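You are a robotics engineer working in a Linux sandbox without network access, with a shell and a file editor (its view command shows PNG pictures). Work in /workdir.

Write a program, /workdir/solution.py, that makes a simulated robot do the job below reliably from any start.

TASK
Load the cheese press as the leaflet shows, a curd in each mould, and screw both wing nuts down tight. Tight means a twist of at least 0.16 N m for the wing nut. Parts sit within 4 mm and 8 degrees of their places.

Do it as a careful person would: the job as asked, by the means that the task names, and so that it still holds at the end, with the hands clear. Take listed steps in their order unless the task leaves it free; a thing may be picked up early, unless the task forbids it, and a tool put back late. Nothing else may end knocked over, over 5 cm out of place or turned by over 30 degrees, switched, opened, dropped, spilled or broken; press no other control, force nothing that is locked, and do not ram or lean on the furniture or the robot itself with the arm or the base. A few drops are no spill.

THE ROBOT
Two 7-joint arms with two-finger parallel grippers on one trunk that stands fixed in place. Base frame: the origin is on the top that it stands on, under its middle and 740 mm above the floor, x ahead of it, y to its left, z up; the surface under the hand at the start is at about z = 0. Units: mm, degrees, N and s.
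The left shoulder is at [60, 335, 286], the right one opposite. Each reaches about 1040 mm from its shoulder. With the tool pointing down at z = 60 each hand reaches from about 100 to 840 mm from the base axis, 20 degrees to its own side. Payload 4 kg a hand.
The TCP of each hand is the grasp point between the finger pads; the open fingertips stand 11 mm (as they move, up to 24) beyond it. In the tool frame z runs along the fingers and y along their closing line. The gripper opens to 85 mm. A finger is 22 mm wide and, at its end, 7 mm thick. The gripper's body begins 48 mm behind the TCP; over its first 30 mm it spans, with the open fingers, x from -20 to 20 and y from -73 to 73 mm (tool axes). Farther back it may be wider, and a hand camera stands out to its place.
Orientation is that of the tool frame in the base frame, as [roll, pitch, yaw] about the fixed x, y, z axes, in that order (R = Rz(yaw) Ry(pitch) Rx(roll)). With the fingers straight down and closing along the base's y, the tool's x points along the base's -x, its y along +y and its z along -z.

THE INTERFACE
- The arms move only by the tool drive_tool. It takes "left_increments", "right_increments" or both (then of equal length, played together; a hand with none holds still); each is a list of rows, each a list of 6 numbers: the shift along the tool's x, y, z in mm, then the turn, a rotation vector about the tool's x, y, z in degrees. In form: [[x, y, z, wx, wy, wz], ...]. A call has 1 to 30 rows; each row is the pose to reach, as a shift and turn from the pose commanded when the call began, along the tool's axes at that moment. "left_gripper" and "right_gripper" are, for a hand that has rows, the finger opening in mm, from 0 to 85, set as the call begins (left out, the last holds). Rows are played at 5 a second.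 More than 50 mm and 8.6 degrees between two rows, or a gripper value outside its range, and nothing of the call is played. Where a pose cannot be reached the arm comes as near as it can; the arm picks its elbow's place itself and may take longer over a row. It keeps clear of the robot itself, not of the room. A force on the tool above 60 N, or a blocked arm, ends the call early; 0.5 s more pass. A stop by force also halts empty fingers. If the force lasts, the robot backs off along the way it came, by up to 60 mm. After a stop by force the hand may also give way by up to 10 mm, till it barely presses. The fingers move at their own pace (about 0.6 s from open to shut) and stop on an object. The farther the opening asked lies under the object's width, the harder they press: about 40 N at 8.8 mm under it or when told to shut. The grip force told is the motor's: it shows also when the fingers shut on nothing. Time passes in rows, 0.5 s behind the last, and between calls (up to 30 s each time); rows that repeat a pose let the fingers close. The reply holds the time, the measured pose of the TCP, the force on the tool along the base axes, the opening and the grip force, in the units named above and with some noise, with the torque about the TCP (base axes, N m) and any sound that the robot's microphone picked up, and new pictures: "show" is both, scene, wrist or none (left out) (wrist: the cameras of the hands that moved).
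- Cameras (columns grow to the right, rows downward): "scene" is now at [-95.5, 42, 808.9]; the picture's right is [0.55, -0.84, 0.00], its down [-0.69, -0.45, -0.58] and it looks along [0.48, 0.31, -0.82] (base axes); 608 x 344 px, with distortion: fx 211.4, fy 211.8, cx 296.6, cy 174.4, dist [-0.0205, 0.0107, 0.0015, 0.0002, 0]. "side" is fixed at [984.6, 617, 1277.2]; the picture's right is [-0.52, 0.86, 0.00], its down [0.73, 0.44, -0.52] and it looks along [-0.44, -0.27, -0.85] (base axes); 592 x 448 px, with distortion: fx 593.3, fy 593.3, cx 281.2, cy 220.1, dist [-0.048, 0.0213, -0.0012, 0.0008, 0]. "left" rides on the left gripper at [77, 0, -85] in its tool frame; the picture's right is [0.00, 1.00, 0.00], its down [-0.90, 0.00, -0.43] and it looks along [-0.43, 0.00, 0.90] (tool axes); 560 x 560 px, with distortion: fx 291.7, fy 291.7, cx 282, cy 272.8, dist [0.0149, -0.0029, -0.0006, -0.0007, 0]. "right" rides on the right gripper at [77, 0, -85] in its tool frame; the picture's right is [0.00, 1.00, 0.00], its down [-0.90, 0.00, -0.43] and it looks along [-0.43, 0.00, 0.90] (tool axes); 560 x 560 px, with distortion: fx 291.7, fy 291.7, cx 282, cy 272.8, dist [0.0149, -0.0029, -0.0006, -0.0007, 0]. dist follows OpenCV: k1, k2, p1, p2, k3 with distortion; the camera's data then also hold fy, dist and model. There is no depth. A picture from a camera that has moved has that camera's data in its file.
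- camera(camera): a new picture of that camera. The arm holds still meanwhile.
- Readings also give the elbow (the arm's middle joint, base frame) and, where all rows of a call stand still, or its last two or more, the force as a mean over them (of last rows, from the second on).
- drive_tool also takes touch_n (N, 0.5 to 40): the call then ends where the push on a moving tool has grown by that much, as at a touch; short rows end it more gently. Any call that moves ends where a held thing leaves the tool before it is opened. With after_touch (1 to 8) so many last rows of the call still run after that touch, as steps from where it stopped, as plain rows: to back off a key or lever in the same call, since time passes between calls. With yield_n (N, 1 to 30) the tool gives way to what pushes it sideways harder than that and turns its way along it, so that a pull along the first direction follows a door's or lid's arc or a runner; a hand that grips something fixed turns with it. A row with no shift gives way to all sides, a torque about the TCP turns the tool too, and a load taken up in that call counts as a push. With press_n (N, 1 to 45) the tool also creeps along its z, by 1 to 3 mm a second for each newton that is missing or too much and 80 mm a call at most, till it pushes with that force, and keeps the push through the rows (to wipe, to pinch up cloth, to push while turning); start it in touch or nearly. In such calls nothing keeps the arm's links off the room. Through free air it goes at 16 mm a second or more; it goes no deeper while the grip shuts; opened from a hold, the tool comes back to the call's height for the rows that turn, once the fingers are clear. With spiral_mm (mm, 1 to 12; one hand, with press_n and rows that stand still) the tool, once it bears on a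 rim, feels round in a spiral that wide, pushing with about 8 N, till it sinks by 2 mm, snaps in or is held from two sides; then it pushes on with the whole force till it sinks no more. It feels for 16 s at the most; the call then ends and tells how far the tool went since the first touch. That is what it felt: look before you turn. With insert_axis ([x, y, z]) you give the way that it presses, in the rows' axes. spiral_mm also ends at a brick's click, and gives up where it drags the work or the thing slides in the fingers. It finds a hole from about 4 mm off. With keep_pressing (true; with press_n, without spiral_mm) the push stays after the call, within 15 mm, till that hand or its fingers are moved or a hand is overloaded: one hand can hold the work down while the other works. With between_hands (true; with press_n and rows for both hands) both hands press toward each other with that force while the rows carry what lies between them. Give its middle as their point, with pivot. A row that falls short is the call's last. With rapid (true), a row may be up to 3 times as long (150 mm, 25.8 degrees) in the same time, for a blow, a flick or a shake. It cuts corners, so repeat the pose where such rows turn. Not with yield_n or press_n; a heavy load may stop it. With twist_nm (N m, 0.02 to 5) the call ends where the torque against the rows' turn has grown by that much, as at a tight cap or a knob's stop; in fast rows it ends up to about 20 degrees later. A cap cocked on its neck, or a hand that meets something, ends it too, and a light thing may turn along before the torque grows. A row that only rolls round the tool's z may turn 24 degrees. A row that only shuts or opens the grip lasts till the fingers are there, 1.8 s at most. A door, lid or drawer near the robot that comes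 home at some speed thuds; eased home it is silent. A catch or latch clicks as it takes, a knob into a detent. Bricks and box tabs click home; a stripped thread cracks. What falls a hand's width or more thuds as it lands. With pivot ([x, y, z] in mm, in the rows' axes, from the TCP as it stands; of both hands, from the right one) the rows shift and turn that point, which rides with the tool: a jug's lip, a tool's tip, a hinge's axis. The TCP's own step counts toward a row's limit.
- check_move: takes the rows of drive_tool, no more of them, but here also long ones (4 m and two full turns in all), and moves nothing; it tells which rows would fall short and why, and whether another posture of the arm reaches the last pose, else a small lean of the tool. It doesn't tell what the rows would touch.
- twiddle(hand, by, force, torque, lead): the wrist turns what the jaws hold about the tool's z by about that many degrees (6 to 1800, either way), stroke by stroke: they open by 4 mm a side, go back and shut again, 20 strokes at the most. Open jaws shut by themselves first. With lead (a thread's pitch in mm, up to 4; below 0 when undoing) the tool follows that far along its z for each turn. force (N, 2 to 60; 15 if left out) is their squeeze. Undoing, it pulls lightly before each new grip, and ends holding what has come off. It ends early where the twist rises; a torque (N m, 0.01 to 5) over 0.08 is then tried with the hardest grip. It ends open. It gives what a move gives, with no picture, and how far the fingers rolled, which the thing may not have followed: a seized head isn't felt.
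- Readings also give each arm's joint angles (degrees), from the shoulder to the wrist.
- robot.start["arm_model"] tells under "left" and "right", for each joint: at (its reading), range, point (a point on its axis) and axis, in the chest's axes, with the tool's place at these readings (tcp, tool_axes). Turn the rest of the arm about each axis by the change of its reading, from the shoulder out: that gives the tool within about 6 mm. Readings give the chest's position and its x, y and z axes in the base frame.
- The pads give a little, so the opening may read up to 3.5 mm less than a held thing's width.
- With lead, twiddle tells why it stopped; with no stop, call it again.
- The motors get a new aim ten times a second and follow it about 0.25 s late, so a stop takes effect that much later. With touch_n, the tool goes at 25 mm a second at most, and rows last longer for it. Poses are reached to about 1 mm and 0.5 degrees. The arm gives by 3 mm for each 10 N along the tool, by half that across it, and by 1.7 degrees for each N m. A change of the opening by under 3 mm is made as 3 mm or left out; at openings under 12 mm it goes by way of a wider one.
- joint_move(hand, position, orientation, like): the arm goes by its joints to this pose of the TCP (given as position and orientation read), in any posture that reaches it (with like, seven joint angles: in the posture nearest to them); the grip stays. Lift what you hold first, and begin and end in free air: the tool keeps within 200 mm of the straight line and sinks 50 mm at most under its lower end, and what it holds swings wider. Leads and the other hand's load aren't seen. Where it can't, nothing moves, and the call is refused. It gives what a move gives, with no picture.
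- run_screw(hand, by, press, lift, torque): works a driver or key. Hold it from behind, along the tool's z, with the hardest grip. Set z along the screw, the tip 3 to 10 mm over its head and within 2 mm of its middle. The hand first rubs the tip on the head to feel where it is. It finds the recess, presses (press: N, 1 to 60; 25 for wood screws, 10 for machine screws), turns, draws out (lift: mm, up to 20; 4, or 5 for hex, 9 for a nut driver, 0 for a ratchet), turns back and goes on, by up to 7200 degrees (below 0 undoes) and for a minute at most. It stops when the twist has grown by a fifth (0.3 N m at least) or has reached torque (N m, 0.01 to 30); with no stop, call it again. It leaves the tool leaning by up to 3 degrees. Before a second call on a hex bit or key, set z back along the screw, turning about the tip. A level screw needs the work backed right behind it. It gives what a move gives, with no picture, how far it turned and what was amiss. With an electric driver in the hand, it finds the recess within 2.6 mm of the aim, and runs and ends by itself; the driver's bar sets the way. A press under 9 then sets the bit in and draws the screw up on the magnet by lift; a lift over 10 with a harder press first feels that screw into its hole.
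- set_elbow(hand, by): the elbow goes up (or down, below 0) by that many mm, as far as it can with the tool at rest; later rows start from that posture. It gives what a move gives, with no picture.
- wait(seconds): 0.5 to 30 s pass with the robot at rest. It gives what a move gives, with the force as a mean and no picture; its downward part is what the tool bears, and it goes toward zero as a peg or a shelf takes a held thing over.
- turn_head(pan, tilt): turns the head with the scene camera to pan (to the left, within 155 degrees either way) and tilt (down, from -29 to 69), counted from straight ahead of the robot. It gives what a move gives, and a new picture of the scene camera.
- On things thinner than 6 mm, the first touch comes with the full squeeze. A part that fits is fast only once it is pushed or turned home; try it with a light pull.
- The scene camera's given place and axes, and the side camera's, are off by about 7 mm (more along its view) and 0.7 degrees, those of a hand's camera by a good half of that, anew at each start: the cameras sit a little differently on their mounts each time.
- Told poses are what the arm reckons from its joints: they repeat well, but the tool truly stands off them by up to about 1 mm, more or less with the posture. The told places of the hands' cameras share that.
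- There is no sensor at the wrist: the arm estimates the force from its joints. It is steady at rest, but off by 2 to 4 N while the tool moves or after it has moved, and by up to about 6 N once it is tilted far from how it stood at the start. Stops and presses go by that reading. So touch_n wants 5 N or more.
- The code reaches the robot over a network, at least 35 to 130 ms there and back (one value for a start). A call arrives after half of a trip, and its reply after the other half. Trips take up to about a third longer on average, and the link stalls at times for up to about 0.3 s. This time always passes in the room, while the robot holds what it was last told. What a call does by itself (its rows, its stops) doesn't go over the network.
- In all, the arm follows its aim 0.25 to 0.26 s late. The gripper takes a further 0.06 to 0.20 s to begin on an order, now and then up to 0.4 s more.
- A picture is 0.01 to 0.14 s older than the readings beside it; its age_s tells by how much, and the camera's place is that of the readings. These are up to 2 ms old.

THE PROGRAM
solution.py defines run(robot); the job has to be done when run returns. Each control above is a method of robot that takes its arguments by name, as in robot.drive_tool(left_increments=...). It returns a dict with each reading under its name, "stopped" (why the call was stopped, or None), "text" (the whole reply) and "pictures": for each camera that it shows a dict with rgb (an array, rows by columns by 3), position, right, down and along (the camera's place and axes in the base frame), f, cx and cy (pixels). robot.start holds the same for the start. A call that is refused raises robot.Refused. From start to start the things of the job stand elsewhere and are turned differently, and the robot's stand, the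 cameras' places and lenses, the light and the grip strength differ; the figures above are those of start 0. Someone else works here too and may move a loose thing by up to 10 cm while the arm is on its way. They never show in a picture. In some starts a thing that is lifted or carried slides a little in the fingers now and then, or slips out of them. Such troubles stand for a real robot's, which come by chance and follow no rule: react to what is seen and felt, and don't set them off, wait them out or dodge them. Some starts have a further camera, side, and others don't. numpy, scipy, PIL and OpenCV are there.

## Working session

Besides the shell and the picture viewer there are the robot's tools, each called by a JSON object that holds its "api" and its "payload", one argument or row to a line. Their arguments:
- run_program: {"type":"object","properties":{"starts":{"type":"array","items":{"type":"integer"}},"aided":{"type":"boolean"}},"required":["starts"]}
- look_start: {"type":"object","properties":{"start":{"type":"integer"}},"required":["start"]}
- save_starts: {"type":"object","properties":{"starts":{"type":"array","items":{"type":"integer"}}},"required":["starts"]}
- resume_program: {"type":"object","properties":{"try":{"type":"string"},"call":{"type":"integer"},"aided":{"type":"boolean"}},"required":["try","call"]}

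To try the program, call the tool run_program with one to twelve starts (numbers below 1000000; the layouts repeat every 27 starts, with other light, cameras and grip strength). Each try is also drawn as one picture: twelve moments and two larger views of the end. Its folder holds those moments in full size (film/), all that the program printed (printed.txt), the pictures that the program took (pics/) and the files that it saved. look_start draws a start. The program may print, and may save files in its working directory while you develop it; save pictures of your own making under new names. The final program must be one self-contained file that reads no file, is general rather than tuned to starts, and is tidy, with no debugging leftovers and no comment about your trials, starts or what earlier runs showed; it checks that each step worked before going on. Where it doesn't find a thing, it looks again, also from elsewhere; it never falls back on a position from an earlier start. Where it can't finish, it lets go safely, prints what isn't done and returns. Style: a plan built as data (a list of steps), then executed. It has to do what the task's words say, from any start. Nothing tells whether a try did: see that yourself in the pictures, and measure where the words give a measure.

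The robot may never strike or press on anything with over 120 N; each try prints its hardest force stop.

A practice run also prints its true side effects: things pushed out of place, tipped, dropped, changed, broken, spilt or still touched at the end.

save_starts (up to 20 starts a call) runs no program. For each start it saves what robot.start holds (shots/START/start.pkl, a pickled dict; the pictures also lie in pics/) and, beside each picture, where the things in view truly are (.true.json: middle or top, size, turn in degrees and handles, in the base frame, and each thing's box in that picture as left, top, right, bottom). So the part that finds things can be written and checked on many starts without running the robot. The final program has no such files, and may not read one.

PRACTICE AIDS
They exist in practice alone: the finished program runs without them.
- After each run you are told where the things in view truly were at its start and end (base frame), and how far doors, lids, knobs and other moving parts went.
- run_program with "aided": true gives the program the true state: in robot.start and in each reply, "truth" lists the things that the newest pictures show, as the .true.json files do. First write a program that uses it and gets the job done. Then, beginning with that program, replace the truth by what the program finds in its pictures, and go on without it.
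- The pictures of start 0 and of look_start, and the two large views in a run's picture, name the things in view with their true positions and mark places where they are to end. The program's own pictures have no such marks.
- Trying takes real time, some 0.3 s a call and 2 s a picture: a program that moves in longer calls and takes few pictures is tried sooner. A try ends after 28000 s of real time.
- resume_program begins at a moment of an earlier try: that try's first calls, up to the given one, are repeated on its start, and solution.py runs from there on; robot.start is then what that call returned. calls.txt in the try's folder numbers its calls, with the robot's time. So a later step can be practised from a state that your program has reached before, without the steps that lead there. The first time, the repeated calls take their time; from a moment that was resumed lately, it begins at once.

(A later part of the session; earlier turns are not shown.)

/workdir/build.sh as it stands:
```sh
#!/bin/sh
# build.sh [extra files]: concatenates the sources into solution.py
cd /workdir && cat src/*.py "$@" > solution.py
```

```bash
cd /workdir && cat src/h_job.py
```

```text
# ---------------------------------------------------------------- handling the parts

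# How a part may have moved in the fingers, on its way or in a try that failed: mm ahead, mm down, degrees round the
# pads, and by how much that has to fit the picture better than no move.
SLID = [*[(0, down, 0, 0.1) for down in (3, 6, 9, 12)], *[(ahead, 0, 0, 0.2) for ahead in (-8, -4, 4, 8)]]
BUMPED = [*[(0, down, 0, 0.18) for down in (-4, 4, 8)], *[(ahead, 0, 0, 0.08) for ahead in (-3, 3)]]
SWUNG = [(0, 0, angle, 0.08) for angle in (-18, -12, -6, 6, 12, 18)]
# Where a part is offered to its place, one try after the other: mm ahead and mm sideways.
OFFERS = [(0, 0), (0, 0), (1.8, 0), (-1.8, 0), (0, 1.8), (0, -1.8)]
# A part that bears on a rim is rubbed once round a circle of these radii and then in a spiral back to the middle.
RUBS = (2.8, 4.0)
SPIRAL = np.minimum(np.linspace(2, 0, 28), 1)[:, None] * level(30 * np.arange(28))


def seen_in_hand(load, view, moves):
    """The pose of a held part in the tool's axes, as the hand's camera shows it."""
    close = view.from_tool()
    axes = np.array([np.cross(close.up, [0, 1, 0]), [0, 1, 0], -close.up]).T
    overhang = np.sign(load.middle[1]) * (abs(load.middle[1]) > 20)     # a part held by its edge sags as it slides
    play, pivot = 0.18 if load.kind.radius < 50 else FIXED, (load.kind.radius / 100) ** 2
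    tries = []
    for ahead, down, angle, handicap in [(0, 0, 0, 0), *moves]:
        pose = nudged(load.pose, load.middle, np.r_[axes @ [ahead, 0, down], axes @ [overhang * down / 2, 0, 0]])
        pads = min(load.middle[2], 12) * UP
        seen = replace(load, pose=nudged(pose, pads, np.array([0, 0, 0, 0, angle, 0])))
        slack = (FIXED, 0.3, 3) if down else (3 if ahead else play, 0.3, FIXED)
        fit([seen], [close], (), (*slack, 1 if overhang else FIXED, 2 if angle else pivot, FIXED), (8, 5, 3, 2), axes=axes)
        if not handicap or np.abs(seen.corners - load.corners).max() > 1.5:
            tries.append(replace(seen, score=seen.score - handicap))
    return max(tries, key=merit).pose


class Hands(Bench):
    """Picks parts up, sets them down and fits them."""

    def holding(self):
        arm, hold = self.working, self.grasp.hold
        return arm.grips() and min(0.65 * hold.width - 0.5, hold.shut + 3) < arm.width < hold.width + 4

    def held_off_centre(self):
        """Whether a long part is seen to lie farther along in the fingers than was meant."""
        load = self.grasp.load
        return np.linalg.norm((lined_up(load, [self.look().from_tool()], ()) - load.pose)[:3, 3]) > 10

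    def lower(self, goal, touch=7.0, slowly=0.0):
        """Goes down to the goal, feeling its way, the first stretch slowly. Returns how far over it the hand was stopped."""
        arm, height = self.working, np.inf
        while height - arm.aim[2, 3] > 1.5:
            height = arm.aim[2, 3]
            between = shifted(goal, max(0, height - slowly - goal[2, 3]) * UP)
            stopped = arm.play(straight(arm.aim, between, 1.25) + straight(between, goal, 5), touch_n=touch)
            if stopped and self.grasp and not self.holding():
                raise Dropped("it slipped out of the fingers")
            if not stopped or arm.aim[2, 3] < goal[2, 3] + 1:
                break
        return arm.aim[2, 3] - goal[2, 3]

    def approach(self, grasp):
        """Hovers over the part and looks at it twice on the way. Returns the grasp for the part as it is seen."""
        arm, part, views = grasp.arm, grasp.part, []
        self.travel(arm, self.planner.lookout(grasp), grasp.opening)
        for next_height in (HOVER, grasp.depth):
            views.append(self.look())
            before = part.pose
            if self.scene.refine(part, views[-1:], (8, 5, 3, 2)):
                self.scene.refine(part, views)
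                grasp = grasp.following(before)
            else:
                part.pose = before
                self.miss(part)
            arm.move(shifted(grasp.pose, next_height * UP), 20)
        return grasp

    def pick(self, grasp):
        """Grips the part."""
        arm, grasp = grasp.arm, self.approach(grasp)
        in_doubt = grasp.part.kind in LONG_PARTS and grasp.part is not self.vouched
        if self.vouched is grasp.part:
            self.vouched = None
        arm.settle()
        soft = grasp.part.kind is CURD
        if self.lower(shifted(grasp.pose, -2 * soft * UP)) < 2.5:
            arm.settle()
            if soft:
                arm.grip_softly(grasp.hold.shut - self.dent)
                self.dent = min(self.dent + 0.4, 1.6)
            else:
                arm.grip(grasp.hold.shut)
            self.grasp = grasp
            if self.holding() and not (in_doubt and self.held_off_centre()):
                return self.scene.things.remove(grasp.part)
            self.grasp = None
            arm.grip(grasp.opening)
        self.planner.shun(arm, grasp.pose)
        arm.move(shifted(grasp.pose, HOVER * UP), 15)
        self.doubt(grasp.part)
        raise Trouble("the fingers did not get the right hold of it")

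    def let_go(self, lift, way=UP):
        """Opens the fingers, notes where the part was left and draws straight back."""
        arm, grasp = self.working, self.grasp
        grasp.part.pose = arm.pose @ grasp.held
        self.scene.things.append(grasp.part)
        self.grasp = None
        arm.grip(grasp.release)
        arm.play(straight(arm.aim, shifted(arm.aim, lift * way), 12))

    def set_down(self, goal):
        """Sets the held part on the table."""
        part = self.grasp.part
        self.travel(self.working, shifted(goal, LIFT * UP))
        self.lower(goal)
        self.let_go(HOVER)
        if part.tilt < 50:
            part.pose = part.kind.resting(UPRIGHT, *part.middle[:2], bearing(part.pose[:3, 0]))

    def lift(self):
        """Lifts the gripped part clear of what it lies on."""
        arm = self.working
        arm.play(straight(arm.aim, shifted(arm.aim, LIFT * UP), 10))
        if not self.holding():
            raise Dropped("it slipped out of the fingers")

    def drag(self, move):
        """Draws the held part over the table, or tips it till it falls over."""
        arm, part = self.working, self.grasp.part
        arm.play(straight(arm.aim, move @ arm.aim, 8, 2), touch_n=12)
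        self.let_go(HOVER, move[:3, 2])
        if move[2, 2] < 0.9:
            self.astray = part

    def take_aim(self, step, goal, moves):
        """Hovers where the held part is seen to be in line with its place. Returns the pose at which it is in."""
        arm, grasp = self.working, self.grasp
        for _ in range(3):
            if not self.holding():
                raise Dropped("it slipped out of the fingers")
            view = self.look()
            if step.kind is not SPRING:     # a coil looks the same at any depth in the fingers
                grasp.held = seen_in_hand(grasp.load, view, moves)
                view.load = [Thing(step.kind, view.tool @ grasp.held)]
            if not self.scene.fit_press([view], self.scene.placed[step.onto]):
                self.miss(self.scene.placed["base"])
            goal, before = self.planner.aimed(step, grasp, goal), goal
            if np.linalg.norm(goal[:3, 3] - before[:3, 3]) < 2.2 and angle_between(goal[:3, :3], before[:3, :3]) < 1.5:
                break
            arm.move(shifted(goal, step.over * UP), 10)
        return goal

    def insert(self, step, goal):
        """Brings the held part over its place, works it in and lets go."""
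        arm = self.working
        self.travel(arm, shifted(goal, step.over * UP))
        for number, (ahead, sideways) in enumerate(OFFERS if step.kind is NUT else OFFERS[:4]):
            may_swing = step.kind is BAR or (number and step.kind is not NUT)
            goal = self.take_aim(step, goal, (BUMPED if number else SLID) + (SWUNG if may_swing else []))
            heading = heading_and_lean(goal)[0]
            went_in = self.offer(step, shifted(goal, ahead * level(heading) + sideways * level(heading + 90)))
            held_fast = not went_in and arm.play(straight(arm.aim, shifted(goal, step.over * UP), 5), touch_n=15)
            if went_in or held_fast:
                return self.let_go(goal[2, 3] + step.over + 15 - arm.aim[2, 3])
        raise Trouble("it would not go in")

    def offer(self, step, goal):
        """One try at getting the part in. Returns whether it is in, or may have fallen in."""
        try:
            if self.lower(shifted(goal, (step.entry - step.fall + 5) * UP)) < 1:
                self.working.settle()
            return self.start_thread(goal) if step.kind is NUT else self.feel_in(step, goal)
        except Dropped:
            return not self.holding()

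    def feel_in(self, step, goal):
        """Lowers the part, and rubs it round wherever it is held up. Returns whether it came down to its place."""
        short, radii, doubt = self.lower(goal, slowly=10), list(RUBS), step.snug
        while radii and (doubt or short >= step.give):
            self.working.follow(shifted(goal, max(0, short - 1.5) * UP + radii[0] * SPIRAL))
            short, before, doubt = self.lower(goal, step.push, slowly=5), short, False
            if before - short < 5:
                radii.pop(0)
        if short < step.give and step.onto != "base":
            self.working.move(shifted(self.working.aim, -self.planner.off_centre(step)))
        return short < step.give

    def start_thread(self, goal):
        """Sets the nut on the rod, gives it most of a turn and tries it with a light pull."""
        arm = self.working
        self.lower(shifted(goal, -4 * UP), 5, slowly=9)
        start, axis = arm.aim, (arm.aim @ self.grasp.held)[:3, 3]
        turns = np.arange(7.5, START_TURN + 1, 7.5)
        arm.play([nudged(start, axis, np.r_[np.zeros(5), -angle]) for angle in turns], press_n=5)
        eased, forces = shifted(arm.aim, 1.5 * UP), []
        for lift in (0, 3.5, 5.5, 7.5):
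            arm.play([shifted(eased, lift * UP)], rest=3)
            forces.append(arm.reading("ft_force")[2])
            if forces[0] - forces[-1] > 7:
                arm.play([eased])
                return True
        arm.play(arm.arc(arm.aim, shifted(start, 7 * UP)))
        return False

    def run_down(self, nut, bottom):
        """Screws the nut down stroke by stroke, with the fingers astride its hub. Returns whether it came tight."""
        place = np.r_[nut.pose[:2, 3], ROD_TOP + 1 + fingertip(STRADDLE)]
        arm, start = self.planner.turning_start(place, self.working)

        def hand():
            return wrap(start - 140 - heading_and_lean(arm.aim)[0]) + 140

        def wings():
            return (start - bearing(nut.pose[:3, 0]) + 10) % 180 - 10

        if arm is not self.working or np.linalg.norm(arm.aim[:2, 3] - place[:2]) > 10:
            self.travel(arm, tool_pose(place + 40 * UP, start - wings()), CLEAR_OF_WINGS)
        arm.move(tool_pose(place, start - hand()), 10, CLEAR_OF_WINGS)
        tight = False
        for _ in range(18):
            arm.aim = tool_pose(place, start - hand())
            arm.roll(wings() - hand(), 22)
            arm.grip(STRADDLE)
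            stopped = arm.roll(STROKE - wings(), 20 if nut.pose[2, 3] > bottom + 2.7 else 8, twist_nm=0.35)
            twist = self.twist_on() if stopped else 0
            turned = hand() - WING_PLAY - wings()
            nut.pose = nudged(nut.pose, nut.middle, np.r_[0, 0, -PITCH * turned / 360, 0, 0, -turned])
            if twist > TIGHT:
                arm.roll(-10, 5, rest=3)
                tight = twist - arm.reading("wrist_torque")[2] > 2 * LEAST_TWIST
            arm.grip(CLEAR_OF_WINGS)
            if tight:
                break
        arm.move(shifted(arm.aim, 45 * UP), 15)
        return tight

    def twist_on(self):
        """Turns on in small steps till the twist at rest says that the nut is tight. Returns that twist."""
        arm = self.working
        for _ in range(16):
            if arm.reading("wrist_torque")[2] > TIGHT:
                break
            arm.roll(1.5, 1.5, rest=3)
        return arm.reading("wrist_torque")[2]

    def empty_hand(self):
        """Sets down what the working hand still holds after a trouble."""
        for _ in range(3):
            if self.grasp and self.holding():
                with suppress(Trouble):
                    self.set_down(self.planner.anywhere(self.grasp))
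        if self.grasp and self.holding():
            with suppress(Dropped):
                self.lower(shifted(self.working.aim, -hand_over_table(self.working.aim, self.grasp.release) * UP))
                self.let_go(HOVER)
        if self.grasp:
            self.working.grip(self.grasp.release)
            self.grasp = None


# ---------------------------------------------------------------- carrying out the plan

ATTEMPTS = 20


class Job(Hands):
    """Carries out the steps of a plan and checks each of them."""

    def __init__(self, robot, plan):
        super().__init__(robot)
        self.plan, self.done = plan, set()

    @property
    def pending(self):
        return [step for step in self.plan if step not in self.done]

    def carry_out(self):
        self.survey()
        actions, attempts = {"fit": self.fit_part, "tighten": self.tighten}, dict.fromkeys(self.plan, 0)
        while self.pending:
            step = self.pending[0]
            attempts[step] += 1
            if attempts[step] > ATTEMPTS:
                raise Trouble(f"no way was found to {step}")
            try:
                if self.astray:
                    self.track_down(self.astray)
                if actions[step.action](step):
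                    self.done.add(step)
                    self.vouched, self.dent = None, 0.0
            except Lost:
                raise
            except Trouble as trouble:
                print(f"{step}: {trouble}")
                self.empty_hand()

    def fit_part(self, step):
        """Takes a part to its place, or else to a spot from which it can be taken there. Returns whether it is in place."""
        if len(self.scene.of(step.kind)) < step.kind.count:
            self.scene.things.append(self.find(step.kind, self.working.aim[:3, 3] * [1, 1, 0]))
            self.scene.lay_flat(self.scene.things[-1])
        for part in self.scene.loose(step.kind):        # a part that got away may have fallen into its place
            if step.kind is not NUT and self.near_place(step, part) and self.in_place(step, part):
                self.scene.placed[step.name] = part
                return True
        option = self.planner.choose(step, self.scene.loose(step.kind))
        if not option:
            self.planner.shunned.clear()
            for part in self.scene.loose(step.kind):
                self.track_down(part)
            raise Trouble("no hand can take it as it lies")
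        self.pick(option.grasp)
        if option.dragged:
            self.drag(option.goal @ inverse(option.grasp.pose))
            return False
        self.lift()
        if not option.final:
            self.set_down(option.goal)
            return False
        self.insert(step, option.goal)
        self.shake_down(step, option)
        if not self.in_place(step, option.grasp.part):
            raise Trouble("it does not sit at its place")
        self.scene.placed[step.name] = option.grasp.part
        return True

    def shake_down(self, step, option):
        """Jogs a part that may hang on the rods between the open fingers, till it is seen to be down."""
        arm, over = self.working, self.working.aim
        for reach in step.jogs:
            if self.seated(step, option.grasp.part, [self.look()]).score > step.sure:
                break
            astride = self.planner.aimed(step, option.grasp, option.goal)
            arm.move(shifted(astride, (over[2, 3] - astride[2, 3]) * UP), 10)
            self.lower(shifted(astride, -4 * UP))
            arm.play(shifted(arm.aim, reach * np.sin(np.linspace(0, 4 * np.pi, 29))[:, None] * arm.aim[:3, 1]))
            arm.play(straight(arm.aim, shifted(arm.aim, (over[2, 3] - arm.aim[2, 3]) * UP), 12))

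    def tighten(self, step):
        """Screws a nut down. Returns whether it is down and tight; a nut that has come off is fitted anew."""
        nut = self.scene.placed[step.name]
        if self.run_down(nut, step.z):
            return nut.pose[2, 3] < step.z + 2 or self.in_place(step, nut)
        if not self.in_place(step, nut):
            del self.scene.placed[step.name]
            self.done = {other for other in self.done if other.name != step.name}
        raise Trouble("it does not come tight")

    def seated(self, step, part, views):
        """The part, fitted to the views as if it sat at its place."""
        self.scene.fit_press(views, self.scene.placed["base"])
        if step.kind is CURD:
            return curd_in(self.scene.placed[step.onto], views, self.scene.besides(part))
        seen = Thing(part.kind, pose_of(self.planner.seat(step)[:3, 3], turn(bearing(part.pose[:3, 0]) * UP)))
        fit([seen], views, self.scene.besides(part), on_level(3, 10))
        return seen

    def near_place(self, step, part):
        seat = Thing(part.kind, self.planner.seat(step))
        return (np.linalg.norm(part.middle[:2] - seat.middle[:2]) < 4 and part.tilt < 8
                and abs(part.corners[:, 2].max() - seat.corners[:, 2].max()) < 3)

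    def in_place(self, step, part):
        """Looks where the part has ended up, from more sides where one leaves a doubt. Returns whether it is in place."""
        views, others = [self.look()], self.scene.besides(part)
        seen = self.seated(step, part, views)
        if seen.score < step.sure or not self.near_place(step, seen):
            views += self.views_of(seen.middle, 2)
            seen = self.seated(step, part, views)
        if seen.score < step.sure and step.kind is not CURD:        # in its mould a curd has no room to lean
            askew = right_way_round(rock(seen, views, others), views, others)
            seen = askew if askew.score > seen.score + 0.15 else seen
        part.pose = seen.pose
        if seen.score < 0.7 * step.sure:
            self.track_down(part)
        if not self.near_place(step, part):
            return False
        part.pose = pose_of([*part.middle[:2], self.planner.seat(step)[2, 3]], turn(bearing(part.pose[:3, 0]) * UP))
        return True


def run(robot):
    job = Job(robot, PLAN)
    try:
        job.carry_out()
        print("The press is loaded and both wing nuts are tight.")
    except Exception as trouble:
        print(f"Stopped: {trouble}. Not done: {', '.join(map(str, job.pending))}.")
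    with suppress(Trouble):
        job.empty_hand()
        job.park()
```

```bash
cd /workdir && ./build.sh && cp solution.py final_057.py && rm -rf src_057 && cp -r src src_057 && python3 -c "import solution" && awk '{ if (length($0) > 130) print FILENAME": "FNR": "length($0) }' solution.py; python3 -m pyflakes solution.py 2>&1 | head; grep -n -i -E "truth|open\(|pickle|imwrite|start [0-9]|trial|debug" solution.py | head
```

```text
python3.13: No module named pyflakes
1817:    def into_the_open(self, step, part):
```

{"api": "run_program", "payload": {
  "starts": [2027,2028,2029,2030,2031,2032,2033,2034,2035,2036]
}}

```text
start 2027: the program ran to its end; ended at 1223 s after 702 calls; force stops 0; side effects: none; picture: runs/057_start2027/film.png
truly, at the start (base frame, mm): cheese press base middle [344.0, -106.0, 109.0], turned -179.0 degrees; whey tray middle [213.0, 117.0, 10.0], turned -154.0 degrees; pressing bar middle [263.0, -373.0, 10.0], turned -87.0 degrees; cheese mould middle [213.0, 496.0, 35.0], turned 67.0 degrees; fresh curd middle [524.0, 427.0, 27.0], turned -5.0 degrees; cheese follower middle [166.0, 281.0, 22.0], turned 78.0 degrees; coil spring middle [305.0, -250.0, 20.0], turned -173.0 degrees; thick washer middle [442.0, -278.0, 4.0], turned 115.0 degrees; cheese mould middle [669.0, 225.0, 35.0], turned -88.0 degrees; fresh curd middle [330.0, 381.0, 27.0], turned 73.0 degrees; cheese follower middle [285.0, 285.0, 22.0], turned -157.0 degrees; coil spring middle [405.0, -503.0, 20.0], turned -106.0 degrees; thick washer middle [325.0, -459.0, 4.0], turned 104.0 degrees; wing nut middle [466.0, -209.0, 10.0], turned -6.0 degrees; wing nut middle [464.0, -359.0, 10.0], turned 120.0 degrees; peg board middle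 [374.0, -327.0, 12.0], turned -86.0 degrees
truly, at the end (base frame, mm): cheese press base middle [344.0, -106.0, 109.0], turned -179.0 degrees; whey tray middle [343.0, -105.0, 45.0], turned -179.0 degrees; pressing bar middle [343.0, -105.0, 151.0], turned 1.0 degrees; cheese mould middle [383.0, -104.0, 74.0], turned -87.0 degrees; fresh curd middle [303.0, -107.0, 70.0], turned -76.0 degrees; cheese follower middle [383.0, -104.0, 119.0], turned 49.0 degrees; coil spring middle [232.0, -107.0, 181.0], turned -175.0 degrees; thick washer middle [232.0, -108.0, 205.0], turned 105.0 degrees; cheese mould middle [303.0, -106.0, 74.0], turned -141.0 degrees; fresh curd middle [384.0, -105.0, 70.0], turned 0.0 degrees; cheese follower middle [303.0, -106.0, 119.0], turned 174.0 degrees; coil spring middle [456.0, -103.0, 181.0], turned -44.0 degrees; thick washer middle [456.0, -103.0, 205.0], turned 160.0 degrees; wing nut middle [232.0, -108.0, 221.0], turned 4.0 degrees; wing nut middle [456.0, -103.0, 221.0], turned 25.0 degrees; peg board middle [374.0, -327.0, 12.0], turned -86.0 degrees
fit the second mould: the mould is not where it was
The press is loaded and both wing nuts are tight.

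start 2028: the program ran to its end; ended at 1127 s after 679 calls; force stops 0; side effects: none; picture: runs/057_start2028/film.png
truly, at the start (base frame, mm): cheese press base middle [318.0, 122.0, 109.0], turned 77.0 degrees; whey tray middle [281.0, 419.0, 10.0], turned -92.0 degrees; pressing bar middle [254.0, -272.0, 10.0], turned 85.0 degrees; cheese mould middle [322.0, 632.0, 35.0], turned -84.0 degrees; fresh curd middle [161.0, 350.0, 27.0], turned 154.0 degrees; cheese follower middle [514.0, 206.0, 22.0], turned 15.0 degrees; coil spring middle [120.0, -111.0, 20.0], turned -51.0 degrees; thick washer middle [57.0, -92.0, 4.0], turned 3.0 degrees; cheese mould middle [387.0, 482.0, 35.0], turned -109.0 degrees; fresh curd middle [591.0, 444.0, 27.0], turned -145.0 degrees; cheese follower middle [381.0, 367.0, 22.0], turned -68.0 degrees; coil spring middle [400.0, -290.0, 20.0], turned -137.0 degrees; thick washer middle [88.0, -7.0, 4.0], turned -122.0 degrees; wing nut middle [457.0, 119.0, 10.0], turned 62.0 degrees; wing nut middle [248.0, -72.0, 10.0], turned -101.0 degrees; peg board middle [342.0, -171.0, 12.0], turned -90.0 degrees
truly, at the end (base frame, mm): cheese press base middle [316.0, 122.0, 109.0], turned 77.0 degrees; whey tray middle [316.0, 122.0, 45.0], turned -102.0 degrees; pressing bar middle [316.0, 121.0, 151.0], turned 77.0 degrees; cheese mould middle [324.0, 162.0, 74.0], turned -172.0 degrees; fresh curd middle [323.0, 162.0, 70.0], turned 135.0 degrees; cheese follower middle [307.0, 84.0, 119.0], turned -11.0 degrees; coil spring middle [343.0, 231.0, 181.0], turned 34.0 degrees; thick washer middle [342.0, 231.0, 205.0], turned 80.0 degrees; cheese mould middle [307.0, 84.0, 74.0], turned -179.0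 degrees; fresh curd middle [307.0, 85.0, 70.0], turned 158.0 degrees; cheese follower middle [324.0, 162.0, 119.0], turned -105.0 degrees; coil spring middle [290.0, 13.0, 181.0], turned -132.0 degrees; thick washer middle [291.0, 14.0, 205.0], turned -150.0 degrees; wing nut middle [341.0, 231.0, 221.0], turned 51.0 degrees; wing nut middle [291.0, 13.0, 221.0], turned 10.0 degrees; slate board middle [486.0, 433.0, 4.0], turned -90.0 degrees
The press is loaded and both wing nuts are tight.

start 2029: the program ran to its end; ended at 1328 s after 759 calls; force stops 0; side effects: none; picture: runs/057_start2029/film.png
truly, at the start (base frame, mm): cheese press base middle [285.0, 55.0, 109.0], turned -101.0 degrees; whey tray middle [283.0, 457.0, 10.0], turned 81.0 degrees; pressing bar middle [31.0, -127.0, 10.0], turned 178.0 degrees; cheese mould middle [429.0, 431.0, 35.0], turned 39.0 degrees; fresh curd middle [466.0, 105.0, 27.0], turned -57.0 degrees; cheese follower middle [572.0, 59.0, 22.0], turned 172.0 degrees; coil spring middle [167.0, 58.0, 20.0], turned -8.0 degrees; thick washer middle [289.0, -423.0, 4.0], turned 92.0 degrees; cheese mould middle [370.0, 272.0, 35.0], turned -105.0 degrees; fresh curd middle [281.0, 308.0, 27.0], turned 42.0 degrees; cheese follower middle [432.0, -8.0, 22.0], turned 139.0 degrees; coil spring middle [292.0, -274.0, 20.0], turned 33.0 degrees; thick washer middle [250.0, -210.0, 8.0], turned -119.0 degrees; wing nut middle [367.0, -95.0, 10.0], turned -111.0 degrees; wing nut middle [329.0, -160.0, 10.0], turned 39.0 degrees; slate board middle [506.0, 308.0, 4.0], turned -103.0 degrees
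truly, at the end (base frame, mm): cheese press base middle [286.0, 54.0, 109.0], turned -101.0 degrees; whey tray middle [286.0, 54.0, 45.0], turned 79.0 degrees; pressing bar middle [285.0, 54.0, 151.0], turned -101.0 degrees; cheese mould middle [295.0, 94.0, 74.0], turned -28.0 degrees; fresh curd middle [279.0, 16.0, 70.0], turned -50.0 degrees; cheese follower middle [295.0, 94.0, 119.0], turned -165.0 degrees; coil spring middle [308.0, 165.0, 181.0], turned -23.0 degrees; thick washer middle [307.0, 164.0, 205.0], turned 130.0 degrees; cheese mould middle [279.0, 15.0, 74.0], turned -132.0 degrees; fresh curd middle [295.0, 92.0, 70.0], turned 28.0 degrees; cheese follower middle [279.0, 15.0, 119.0], turned 127.0 degrees; coil spring middle [264.0, -55.0, 181.0], turned 28.0 degrees; thick washer middle [263.0, -55.0, 205.0], turned -124.0 degrees; wing nut middle [308.0, 164.0, 221.0], turned -48.0 degrees; wing nut middle [264.0, -55.0, 221.0], turned -57.0 degrees; leaflet middle [479.0, -314.0, 133.0], turned -99.0 degrees
fit the second washer: the fingers did not get the right hold of it
The press is loaded and both wing nuts are tight.

start 2030: the program ran to its end; ended at 1235 s after 724 calls; force stops 0; side effects: none; picture: runs/057_start2030/film.png
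truly, at the start (base frame, mm): cheese press base middle [550.0, -134.0, 109.0], turned 91.0 degrees; whey tray middle [202.0, -196.0, 10.0], turned 145.0 degrees; pressing bar middle [793.0, -164.0, 10.0], turned 7.0 degrees; cheese mould middle [17.0, 112.0, 35.0], turned -110.0 degrees; fresh curd middle [253.0, 108.0, 35.0], turned 131.0 degrees; cheese follower middle [422.0, 0.0, 22.0], turned -22.0 degrees; coil spring middle [396.0, -168.0, 20.0], turned 105.0 degrees; thick washer middle [698.0, -26.0, 12.0], turned -54.0 degrees; cheese mould middle [128.0, 19.0, 35.0], turned 28.0 degrees; fresh curd middle [438.0, 257.0, 27.0], turned -38.0 degrees; cheese follower middle [492.0, 150.0, 22.0], turned 129.0 degrees; coil spring middle [784.0, -95.0, 20.0], turned 9.0 degrees; thick washer middle [708.0, -261.0, 4.0], turned -103.0 degrees; wing nut middle [796.0, 20.0, 10.0], turned 8.0 degrees; wing nut middle [994.0, -93.0, 10.0], turned -88.0 degrees; slate board middle [201.0, 123.0, 4.0], turned -4.0 degrees
truly, at the end (base frame, mm): cheese press base middle [553.0, -135.0, 109.0], turned 92.0 degrees; whey tray middle [552.0, -136.0, 45.0], turned -89.0 degrees; pressing bar middle [554.0, -134.0, 151.0], turned 92.0 degrees; cheese mould middle [554.0, -175.0, 74.0], turned 4.0 degrees; fresh curd middle [553.0, -95.0, 70.0], turned 87.0 degrees; cheese follower middle [553.0, -96.0, 119.0], turned -42.0 degrees; coil spring middle [557.0, -248.0, 181.0], turned 76.0 degrees; thick washer middle [550.0, -24.0, 205.0], turned -63.0 degrees; cheese mould middle [553.0, -96.0, 74.0], turned -28.0 degrees; fresh curd middle [555.0, -175.0, 70.0], turned -78.0 degrees; cheese follower middle [554.0, -175.0, 119.0], turned 96.0 degrees; coil spring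 middle [550.0, -24.0, 181.0], turned 26.0 degrees; thick washer middle [556.0, -247.0, 205.0], turned -89.0 degrees; wing nut middle [550.0, -23.0, 221.0], turned 35.0 degrees; wing nut middle [556.0, -247.0, 221.0], turned -105.0 degrees
fit the second curd: the fingers did not get the right hold of it
fit the second wing nut: it lies otherwise than was thought
The press is loaded and both wing nuts are tight.

start 2031: the program ran to its end; ended at 1395 s after 875 calls; force stops 0; side effects: none; picture: runs/057_start2031/film.png
truly, at the start (base frame, mm): cheese press base middle [318.0, -13.0, 109.0], turned -91.0 degrees; whey tray middle [282.0, 394.0, 10.0], turned -95.0 degrees; pressing bar middle [150.0, -352.0, 10.0], turned 89.0 degrees; cheese mould middle [584.0, 213.0, 35.0], turned 169.0 degrees; fresh curd middle [540.0, 79.0, 27.0], turned -25.0 degrees; cheese follower middle [406.0, 304.0, 22.0], turned -34.0 degrees; coil spring middle [218.0, -466.0, 20.0], turned 77.0 degrees; thick washer middle [340.0, -311.0, 12.0], turned 174.0 degrees; cheese mould middle [200.0, 188.0, 35.0], turned 10.0 degrees; fresh curd middle [446.0, 448.0, 27.0], turned 3.0 degrees; cheese follower middle [457.0, -10.0, 22.0], turned 33.0 degrees; coil spring middle [156.0, -169.0, 20.0], turned 113.0 degrees; thick washer middle [224.0, -183.0, 4.0], turned 159.0 degrees; wing nut middle [507.0, -81.0, 10.0], turned -177.0 degrees; wing nut middle [479.0, -158.0, 10.0], turned 145.0 degrees; slate board middle [495.0, 253.0, 4.0], turned -92.0 degrees
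truly, at the end (base frame, mm): cheese press base middle [319.0, -12.0, 109.0], turned -91.0 degrees; whey tray middle [320.0, -11.0, 45.0], turned -91.0 degrees; pressing bar middle [320.0, -13.0, 151.0], turned 90.0 degrees; cheese mould middle [319.0, -50.0, 74.0], turned 123.0 degrees; fresh curd middle [318.0, -50.0, 70.0], turned -20.0 degrees; cheese follower middle [320.0, 30.0, 119.0], turned -38.0 degrees; coil spring middle [321.0, 99.0, 181.0], turned -124.0 degrees; thick washer middle [321.0, 99.0, 205.0], turned -160.0 degrees; cheese mould middle [320.0, 30.0, 74.0], turned -16.0 degrees; fresh curd middle [320.0, 29.0, 70.0], turned -79.0 degrees; cheese follower middle [319.0, -51.0, 119.0], turned 25.0 degrees; coil spring middle [318.0, -123.0, 181.0], turned 122.0 degrees; thick washer middle [319.0, -124.0, 205.0], turned 174.0 degrees; wing nut middle [318.0, -124.0, 221.0], turned 111.0 degrees; wing nut middle [321.0, 100.0, 221.0], turned 132.0 degrees; leaflet middle [546.0, -445.0, 133.0], turned -95.0 degrees
fit the second curd: stopped in row 6 (left hand): the held thing left the tool; the commanded pose is now the measured one
The press is loaded and both wing nuts are tight.

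start 2032: the program ran to its end; ended at 1202 s after 725 calls; force stops 0; side effects: none; picture: runs/057_start2032/film.png
truly, at the start (base frame, mm): cheese press base middle [552.0, -160.0, 109.0], turned -164.0 degrees; whey tray middle [182.0, -161.0, 10.0], turned 64.0 degrees; pressing bar middle [804.0, -233.0, 10.0], turned 74.0 degrees; cheese mould middle [86.0, 144.0, 35.0], turned 148.0 degrees; fresh curd middle [377.0, 29.0, 27.0], turned 106.0 degrees; cheese follower middle [366.0, 276.0, 22.0], turned 116.0 degrees; coil spring middle [554.0, 119.0, 20.0], turned -32.0 degrees; thick washer middle [885.0, 83.0, 4.0], turned 2.0 degrees; cheese mould middle [219.0, 43.0, 35.0], turned -128.0 degrees; fresh curd middle [275.0, 330.0, 27.0], turned 164.0 degrees; cheese follower middle [472.0, 64.0, 22.0], turned 85.0 degrees; coil spring middle [521.0, 197.0, 20.0], turned 83.0 degrees; thick washer middle [619.0, 25.0, 4.0], turned -51.0 degrees; wing nut middle [771.0, 127.0, 10.0], turned -19.0 degrees; wing nut middle [781.0, 70.0, 10.0], turned 1.0 degrees; leaflet middle [789.0, 263.0, 133.0], turned -1.0 degrees
truly, at the end (base frame, mm): cheese press base middle [554.0, -158.0, 109.0], turned -164.0 degrees; whey tray middle [555.0, -157.0, 45.0], turned -164.0 degrees; pressing bar middle [554.0, -158.0, 151.0], turned 17.0 degrees; cheese mould middle [517.0, -168.0, 74.0], turned 121.0 degrees; fresh curd middle [595.0, -146.0, 70.0], turned 81.0 degrees; cheese follower middle [517.0, -168.0, 119.0], turned 76.0 degrees; coil spring middle [448.0, -189.0, 181.0], turned -61.0 degrees; thick washer middle [662.0, -126.0, 205.0], turned -27.0 degrees; cheese mould middle [594.0, -145.0, 74.0], turned -175.0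 degrees; fresh curd middle [517.0, -167.0, 70.0], turned 116.0 degrees; cheese follower middle [594.0, -145.0, 119.0], turned 61.0 degrees; coil spring middle [661.0, -128.0, 181.0], turned 44.0 degrees; thick washer middle [447.0, -190.0, 205.0], turned -105.0 degrees; wing nut middle [447.0, -190.0, 221.0], turned 90.0 degrees; wing nut middle [662.0, -127.0, 221.0], turned -90.0 degrees
The press is loaded and both wing nuts are tight.

start 2033: the program ran to its end; ended at 1196 s after 709 calls; force stops 0; side effects: none; picture: runs/057_start2033/film.png
truly, at the start (base frame, mm): cheese press base middle [292.0, 203.0, 109.0], turned -96.0 degrees; whey tray middle [220.0, 533.0, 10.0], turned 9.0 degrees; pressing bar middle [208.0, -101.0, 10.0], turned -90.0 degrees; cheese mould middle [624.0, 488.0, 35.0], turned 84.0 degrees; fresh curd middle [453.0, 273.0, 27.0], turned 155.0 degrees; cheese follower middle [575.0, 247.0, 22.0], turned 58.0 degrees; coil spring middle [340.0, -272.0, 20.0], turned 164.0 degrees; thick washer middle [401.0, -241.0, 4.0], turned -29.0 degrees; cheese mould middle [506.0, 673.0, 35.0], turned -72.0 degrees; fresh curd middle [429.0, 190.0, 27.0], turned -101.0 degrees; cheese follower middle [383.0, 417.0, 22.0], turned -85.0 degrees; coil spring middle [59.0, 92.0, 20.0], turned 49.0 degrees; thick washer middle [85.0, 202.0, 4.0], turned 114.0 degrees; wing nut middle [155.0, 177.0, 10.0], turned -59.0 degrees; wing nut middle [373.0, -158.0, 10.0], turned 121.0 degrees; slate board middle [496.0, 494.0, 4.0], turned -95.0 degrees
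truly, at the end (base frame, mm): cheese press base middle [291.0, 203.0, 109.0], turned -96.0 degrees; whey tray middle [291.0, 203.0, 45.0], turned -96.0 degrees; pressing bar middle [290.0, 202.0, 151.0], turned -96.0 degrees; cheese mould middle [294.0, 243.0, 74.0], turned 47.0 degrees; fresh curd middle [286.0, 164.0, 70.0], turned 133.0 degrees; cheese follower middle [295.0, 243.0, 119.0], turned 47.0 degrees; coil spring middle [278.0, 92.0, 181.0], turned 176.0 degrees; thick washer middle [279.0, 92.0, 205.0], turned -10.0 degrees; cheese mould middle [286.0, 164.0, 74.0], turned -140.0 degrees; fresh curd middle [293.0, 242.0, 70.0], turned -87.0 degrees; cheese follower middle [286.0, 164.0, 119.0], turned -155.0 degrees; coil spring middle [302.0, 314.0, 181.0], turned -49.0 degrees; thick washer middle [303.0, 315.0, 205.0], turned 80.0 degrees; wing nut middle [303.0, 314.0, 221.0], turned 67.0 degrees; wing nut middle [279.0, 92.0, 221.0], turned 17.0 degrees; slate board middle [496.0, 494.0, 4.0], turned -95.0 degrees
The press is loaded and both wing nuts are tight.

start 2034: the program ran to its end; ended at 1188 s after 716 calls; force stops 0; side effects: none; picture: runs/057_start2034/film.png
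truly, at the start (base frame, mm): cheese press base middle [261.0, -180.0, 109.0], turned -93.0 degrees; whey tray middle [214.0, 102.0, 10.0], turned 102.0 degrees; pressing bar middle [355.0, -496.0, 10.0], turned -78.0 degrees; cheese mould middle [173.0, 306.0, 35.0], turned 170.0 degrees; fresh curd middle [526.0, 261.0, 35.0], turned -170.0 degrees; cheese follower middle [532.0, 42.0, 22.0], turned -2.0 degrees; coil spring middle [413.0, -129.0, 20.0], turned -16.0 degrees; thick washer middle [609.0, -525.0, 4.0], turned -94.0 degrees; cheese mould middle [386.0, 207.0, 35.0], turned -108.0 degrees; fresh curd middle [323.0, 368.0, 27.0], turned -141.0 degrees; cheese follower middle [491.0, -62.0, 22.0], turned -76.0 degrees; coil spring middle [542.0, -597.0, 20.0], turned -157.0 degrees; thick washer middle [499.0, -535.0, 9.0], turned 95.0 degrees; wing nut middle [213.0, -426.0, 10.0], turned 144.0 degrees; wing nut middle [518.0, -291.0, 10.0], turned -141.0 degrees; peg board middle [446.0, -437.0, 12.0], turned -81.0 degrees
truly, at the end (base frame, mm): cheese press base middle [264.0, -180.0, 109.0], turned -94.0 degrees; whey tray middle [265.0, -179.0, 45.0], turned 86.0 degrees; pressing bar middle [265.0, -179.0, 151.0], turned 86.0 degrees; cheese mould middle [268.0, -138.0, 74.0], turned 123.0 degrees; cheese follower middle [268.0, -138.0, 119.0], turned -36.0 degrees; coil spring middle [257.0, -291.0, 181.0], turned -20.0 degrees; thick washer middle [256.0, -291.0, 205.0], turned -62.0 degrees; cheese mould middle [263.0, -219.0, 74.0], turned -153.0 degrees; fresh curd middle [267.0, -139.0, 70.0], turned 145.0 degrees; cheese follower middle [263.0, -219.0, 119.0], turned -104.0 degrees; coil spring middle [273.0, -68.0, 181.0],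 turned -76.0 degrees; thick washer middle [272.0, -67.0, 205.0], turned 167.0 degrees; wing nut middle [272.0, -68.0, 221.0], turned -49.0 degrees; wing nut middle [256.0, -292.0, 221.0], turned -101.0 degrees; peg board middle [446.0, -437.0, 12.0], turned -81.0 degrees
The press is loaded and both wing nuts are tight.

start 2035: the program ran to its end; ended at 1173 s after 687 calls; force stops 0; side effects: none; picture: runs/057_start2035/film.png
truly, at the start (base frame, mm): cheese press base middle [326.0, -154.0, 109.0], turned -76.0 degrees; whey tray middle [161.0, 142.0, 10.0], turned 33.0 degrees; pressing bar middle [224.0, -598.0, 10.0], turned 69.0 degrees; cheese mould middle [381.0, 167.0, 35.0], turned -79.0 degrees; fresh curd middle [598.0, 146.0, 27.0], turned 0.0 degrees; cheese follower middle [352.0, 78.0, 22.0], turned -63.0 degrees; coil spring middle [503.0, -24.0, 20.0], turned 134.0 degrees; thick washer middle [182.0, -329.0, 4.0], turned 13.0 degrees; cheese mould middle [111.0, -111.0, 35.0], turned -20.0 degrees; fresh curd middle [482.0, -111.0, 27.0], turned -167.0 degrees; cheese follower middle [616.0, -21.0, 22.0], turned -74.0 degrees; coil spring middle [386.0, -538.0, 28.0], turned 140.0 degrees; thick washer middle [453.0, -359.0, 4.0], turned 151.0 degrees; wing nut middle [447.0, -575.0, 10.0], turned 79.0 degrees; wing nut middle [384.0, -657.0, 10.0], turned 58.0 degrees; slate board middle [475.0, 108.0, 4.0], turned -89.0 degrees
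truly, at the end (base frame, mm): cheese press base middle [326.0, -154.0, 109.0], turned -76.0 degrees; whey tray middle [326.0, -154.0, 45.0], turned 104.0 degrees; pressing bar middle [327.0, -153.0, 151.0], turned 104.0 degrees; cheese mould middle [336.0, -193.0, 74.0], turned -100.0 degrees; fresh curd middle [316.0, -115.0, 70.0], turned -45.0 degrees; cheese follower middle [336.0, -193.0, 119.0], turned -90.0 degrees; coil spring middle [353.0, -263.0, 181.0], turned 113.0 degrees; thick washer middle [299.0, -45.0, 205.0], turned 41.0 degrees; cheese mould middle [318.0, -115.0, 74.0], turned -107.0 degrees; fresh curd middle [335.0, -193.0, 70.0], turned -171.0 degrees; cheese follower middle [318.0, -115.0, 119.0], turned -104.0 degrees; coil spring middle [300.0, -44.0, 181.0], turned -149.0 degrees; thick washer middle [354.0, -262.0, 205.0], turned 164.0 degrees; wing nut middle [299.0, -45.0, 221.0], turned -63.0 degrees; wing nut middle [353.0, -263.0, 221.0], turned -103.0 degrees; peg board middle [358.0, -456.0, 12.0], turned -81.0 degrees
The press is loaded and both wing nuts are tight.

start 2036: the program ran to its end; ended at 1207 s after 718 calls; force stops 0; side effects: none; picture: runs/057_start2036/film.png
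truly, at the start (base frame, mm): cheese press base middle [525.0, -132.0, 109.0], turned -108.0 degrees; whey tray middle [246.0, -74.0, 10.0], turned -13.0 degrees; pressing bar middle [815.0, -207.0, 10.0], turned -16.0 degrees; cheese mould middle [45.0, 133.0, 35.0], turned 28.0 degrees; fresh curd middle [535.0, 99.0, 27.0], turned 170.0 degrees; cheese follower middle [247.0, 44.0, 22.0], turned 163.0 degrees; coil spring middle [666.0, -21.0, 20.0], turned -45.0 degrees; thick washer middle [761.0, -104.0, 12.0], turned 29.0 degrees; cheese mould middle [86.0, -49.0, 35.0], turned -9.0 degrees; fresh curd middle [312.0, -262.0, 27.0], turned -74.0 degrees; cheese follower middle [457.0, 115.0, 22.0], turned 37.0 degrees; coil spring middle [813.0, 1.0, 20.0], turned 48.0 degrees; thick washer middle [652.0, -241.0, 4.0], turned 137.0 degrees; wing nut middle [786.0, -338.0, 10.0], turned -178.0 degrees; wing nut middle [957.0, -110.0, 10.0], turned 103.0 degrees; slate board middle [240.0, 135.0, 4.0], turned -12.0 degrees
truly, at the end (base frame, mm): cheese press base middle [530.0, -135.0, 109.0], turned -110.0 degrees; whey tray middle [530.0, -134.0, 45.0], turned -110.0 degrees; pressing bar middle [529.0, -135.0, 151.0], turned 70.0 degrees; cheese mould middle [543.0, -96.0, 74.0], turned -31.0 degrees; fresh curd middle [543.0, -96.0, 70.0], turned 150.0 degrees; cheese follower middle [542.0, -96.0, 119.0], turned 128.0 degrees; coil spring middle [491.0, -240.0, 181.0], turned -77.0 degrees; thick washer middle [569.0, -30.0, 205.0], turned 79.0 degrees; cheese mould middle [516.0, -172.0, 74.0], turned -20.0 degrees; fresh curd middle [516.0, -171.0, 70.0], turned -57.0 degrees; cheese follower middle [516.0, -172.0, 119.0], turned 6.0 degrees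; coil spring middle [568.0, -29.0, 181.0], turned 49.0 degrees; thick washer middle [491.0, -240.0, 205.0], turned -134.0 degrees; wing nut middle [491.0, -240.0, 221.0], turned -105.0 degrees; wing nut middle [569.0, -30.0, 221.0], turned -76.0 degrees
fit the second mould: the mould is not where it was
The press is loaded and both wing nuts are tight.
```

```bash
cd /workdir; ls runs/057_start2034/ runs/057_start2034/film; ls runs/057_start2034/pics | grep png | tr '\n' ' '; cat runs/057_start2034/printed.txt | tail -5
```

```text
runs/057_start2034/:
calls.txt
film
film.png
pics
printed.txt
solution.py

runs/057_start2034/film:
00_0s.png
01_38s.png
02_73s.png
03_144s.png
04_206s.png
05_290s.png
06_405s.png
07_554s.png
08_722s.png
09_892s.png
10_1042s.png
11_1188s.png
000_left.png 000_right.png 000_scene.png 000_side.png 007_scene.png 009_left.png 011_left.png 014_left.png 016_left.png 018_left.png 021_left.png 023_left.png 026_left.png 028_left.png 031_left.png 036_right.png 038_right.png 041_right.png 043_right.png 046_right.png 048_right.png 051_right.png 053_right.png 056_right.png 058_right.png 061_right.png 063_right.png 066_right.png 075_right.png 078_right.png 087_right.png 093_right.png 095_right.png 108_right.png 117_left.png 119_left.png 131_left.png 144_left.png 157_right.png 159_right.png 174_right.png 186_right.png 194_left.png 196_left.png 209_left.png 219_left.png 224_left.png 226_left.png 245_left.png 248_left.png 257_left.png 263_left.png 265_left.png 280_left.png 289_left.png 293_left.png 295_left.png 309_left.png 318_left.png 326_right.png 328_right.png 336_right.png 342_right.png 352_right.png 357_right.png 358_right.png 363_right.png 365_right.png 376_right.png 385_right.png 389_right.png 391_right.png 405_right.png 413_right.png 418_right.png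 420_right.png 432_right.png 440_right.png 444_right.png 446_right.png 462_right.png 470_right.png 474_right.png 476_right.png 497_right.png 499_right.png 514_right.png 516_right.png 527_right.png 599_right.png 601_right.png 624_left.png 626_left.png 652_right.png 654_right.png 669_right.png 671_right.png 685_right.png The press is loaded and both wing nuts are tight.
```

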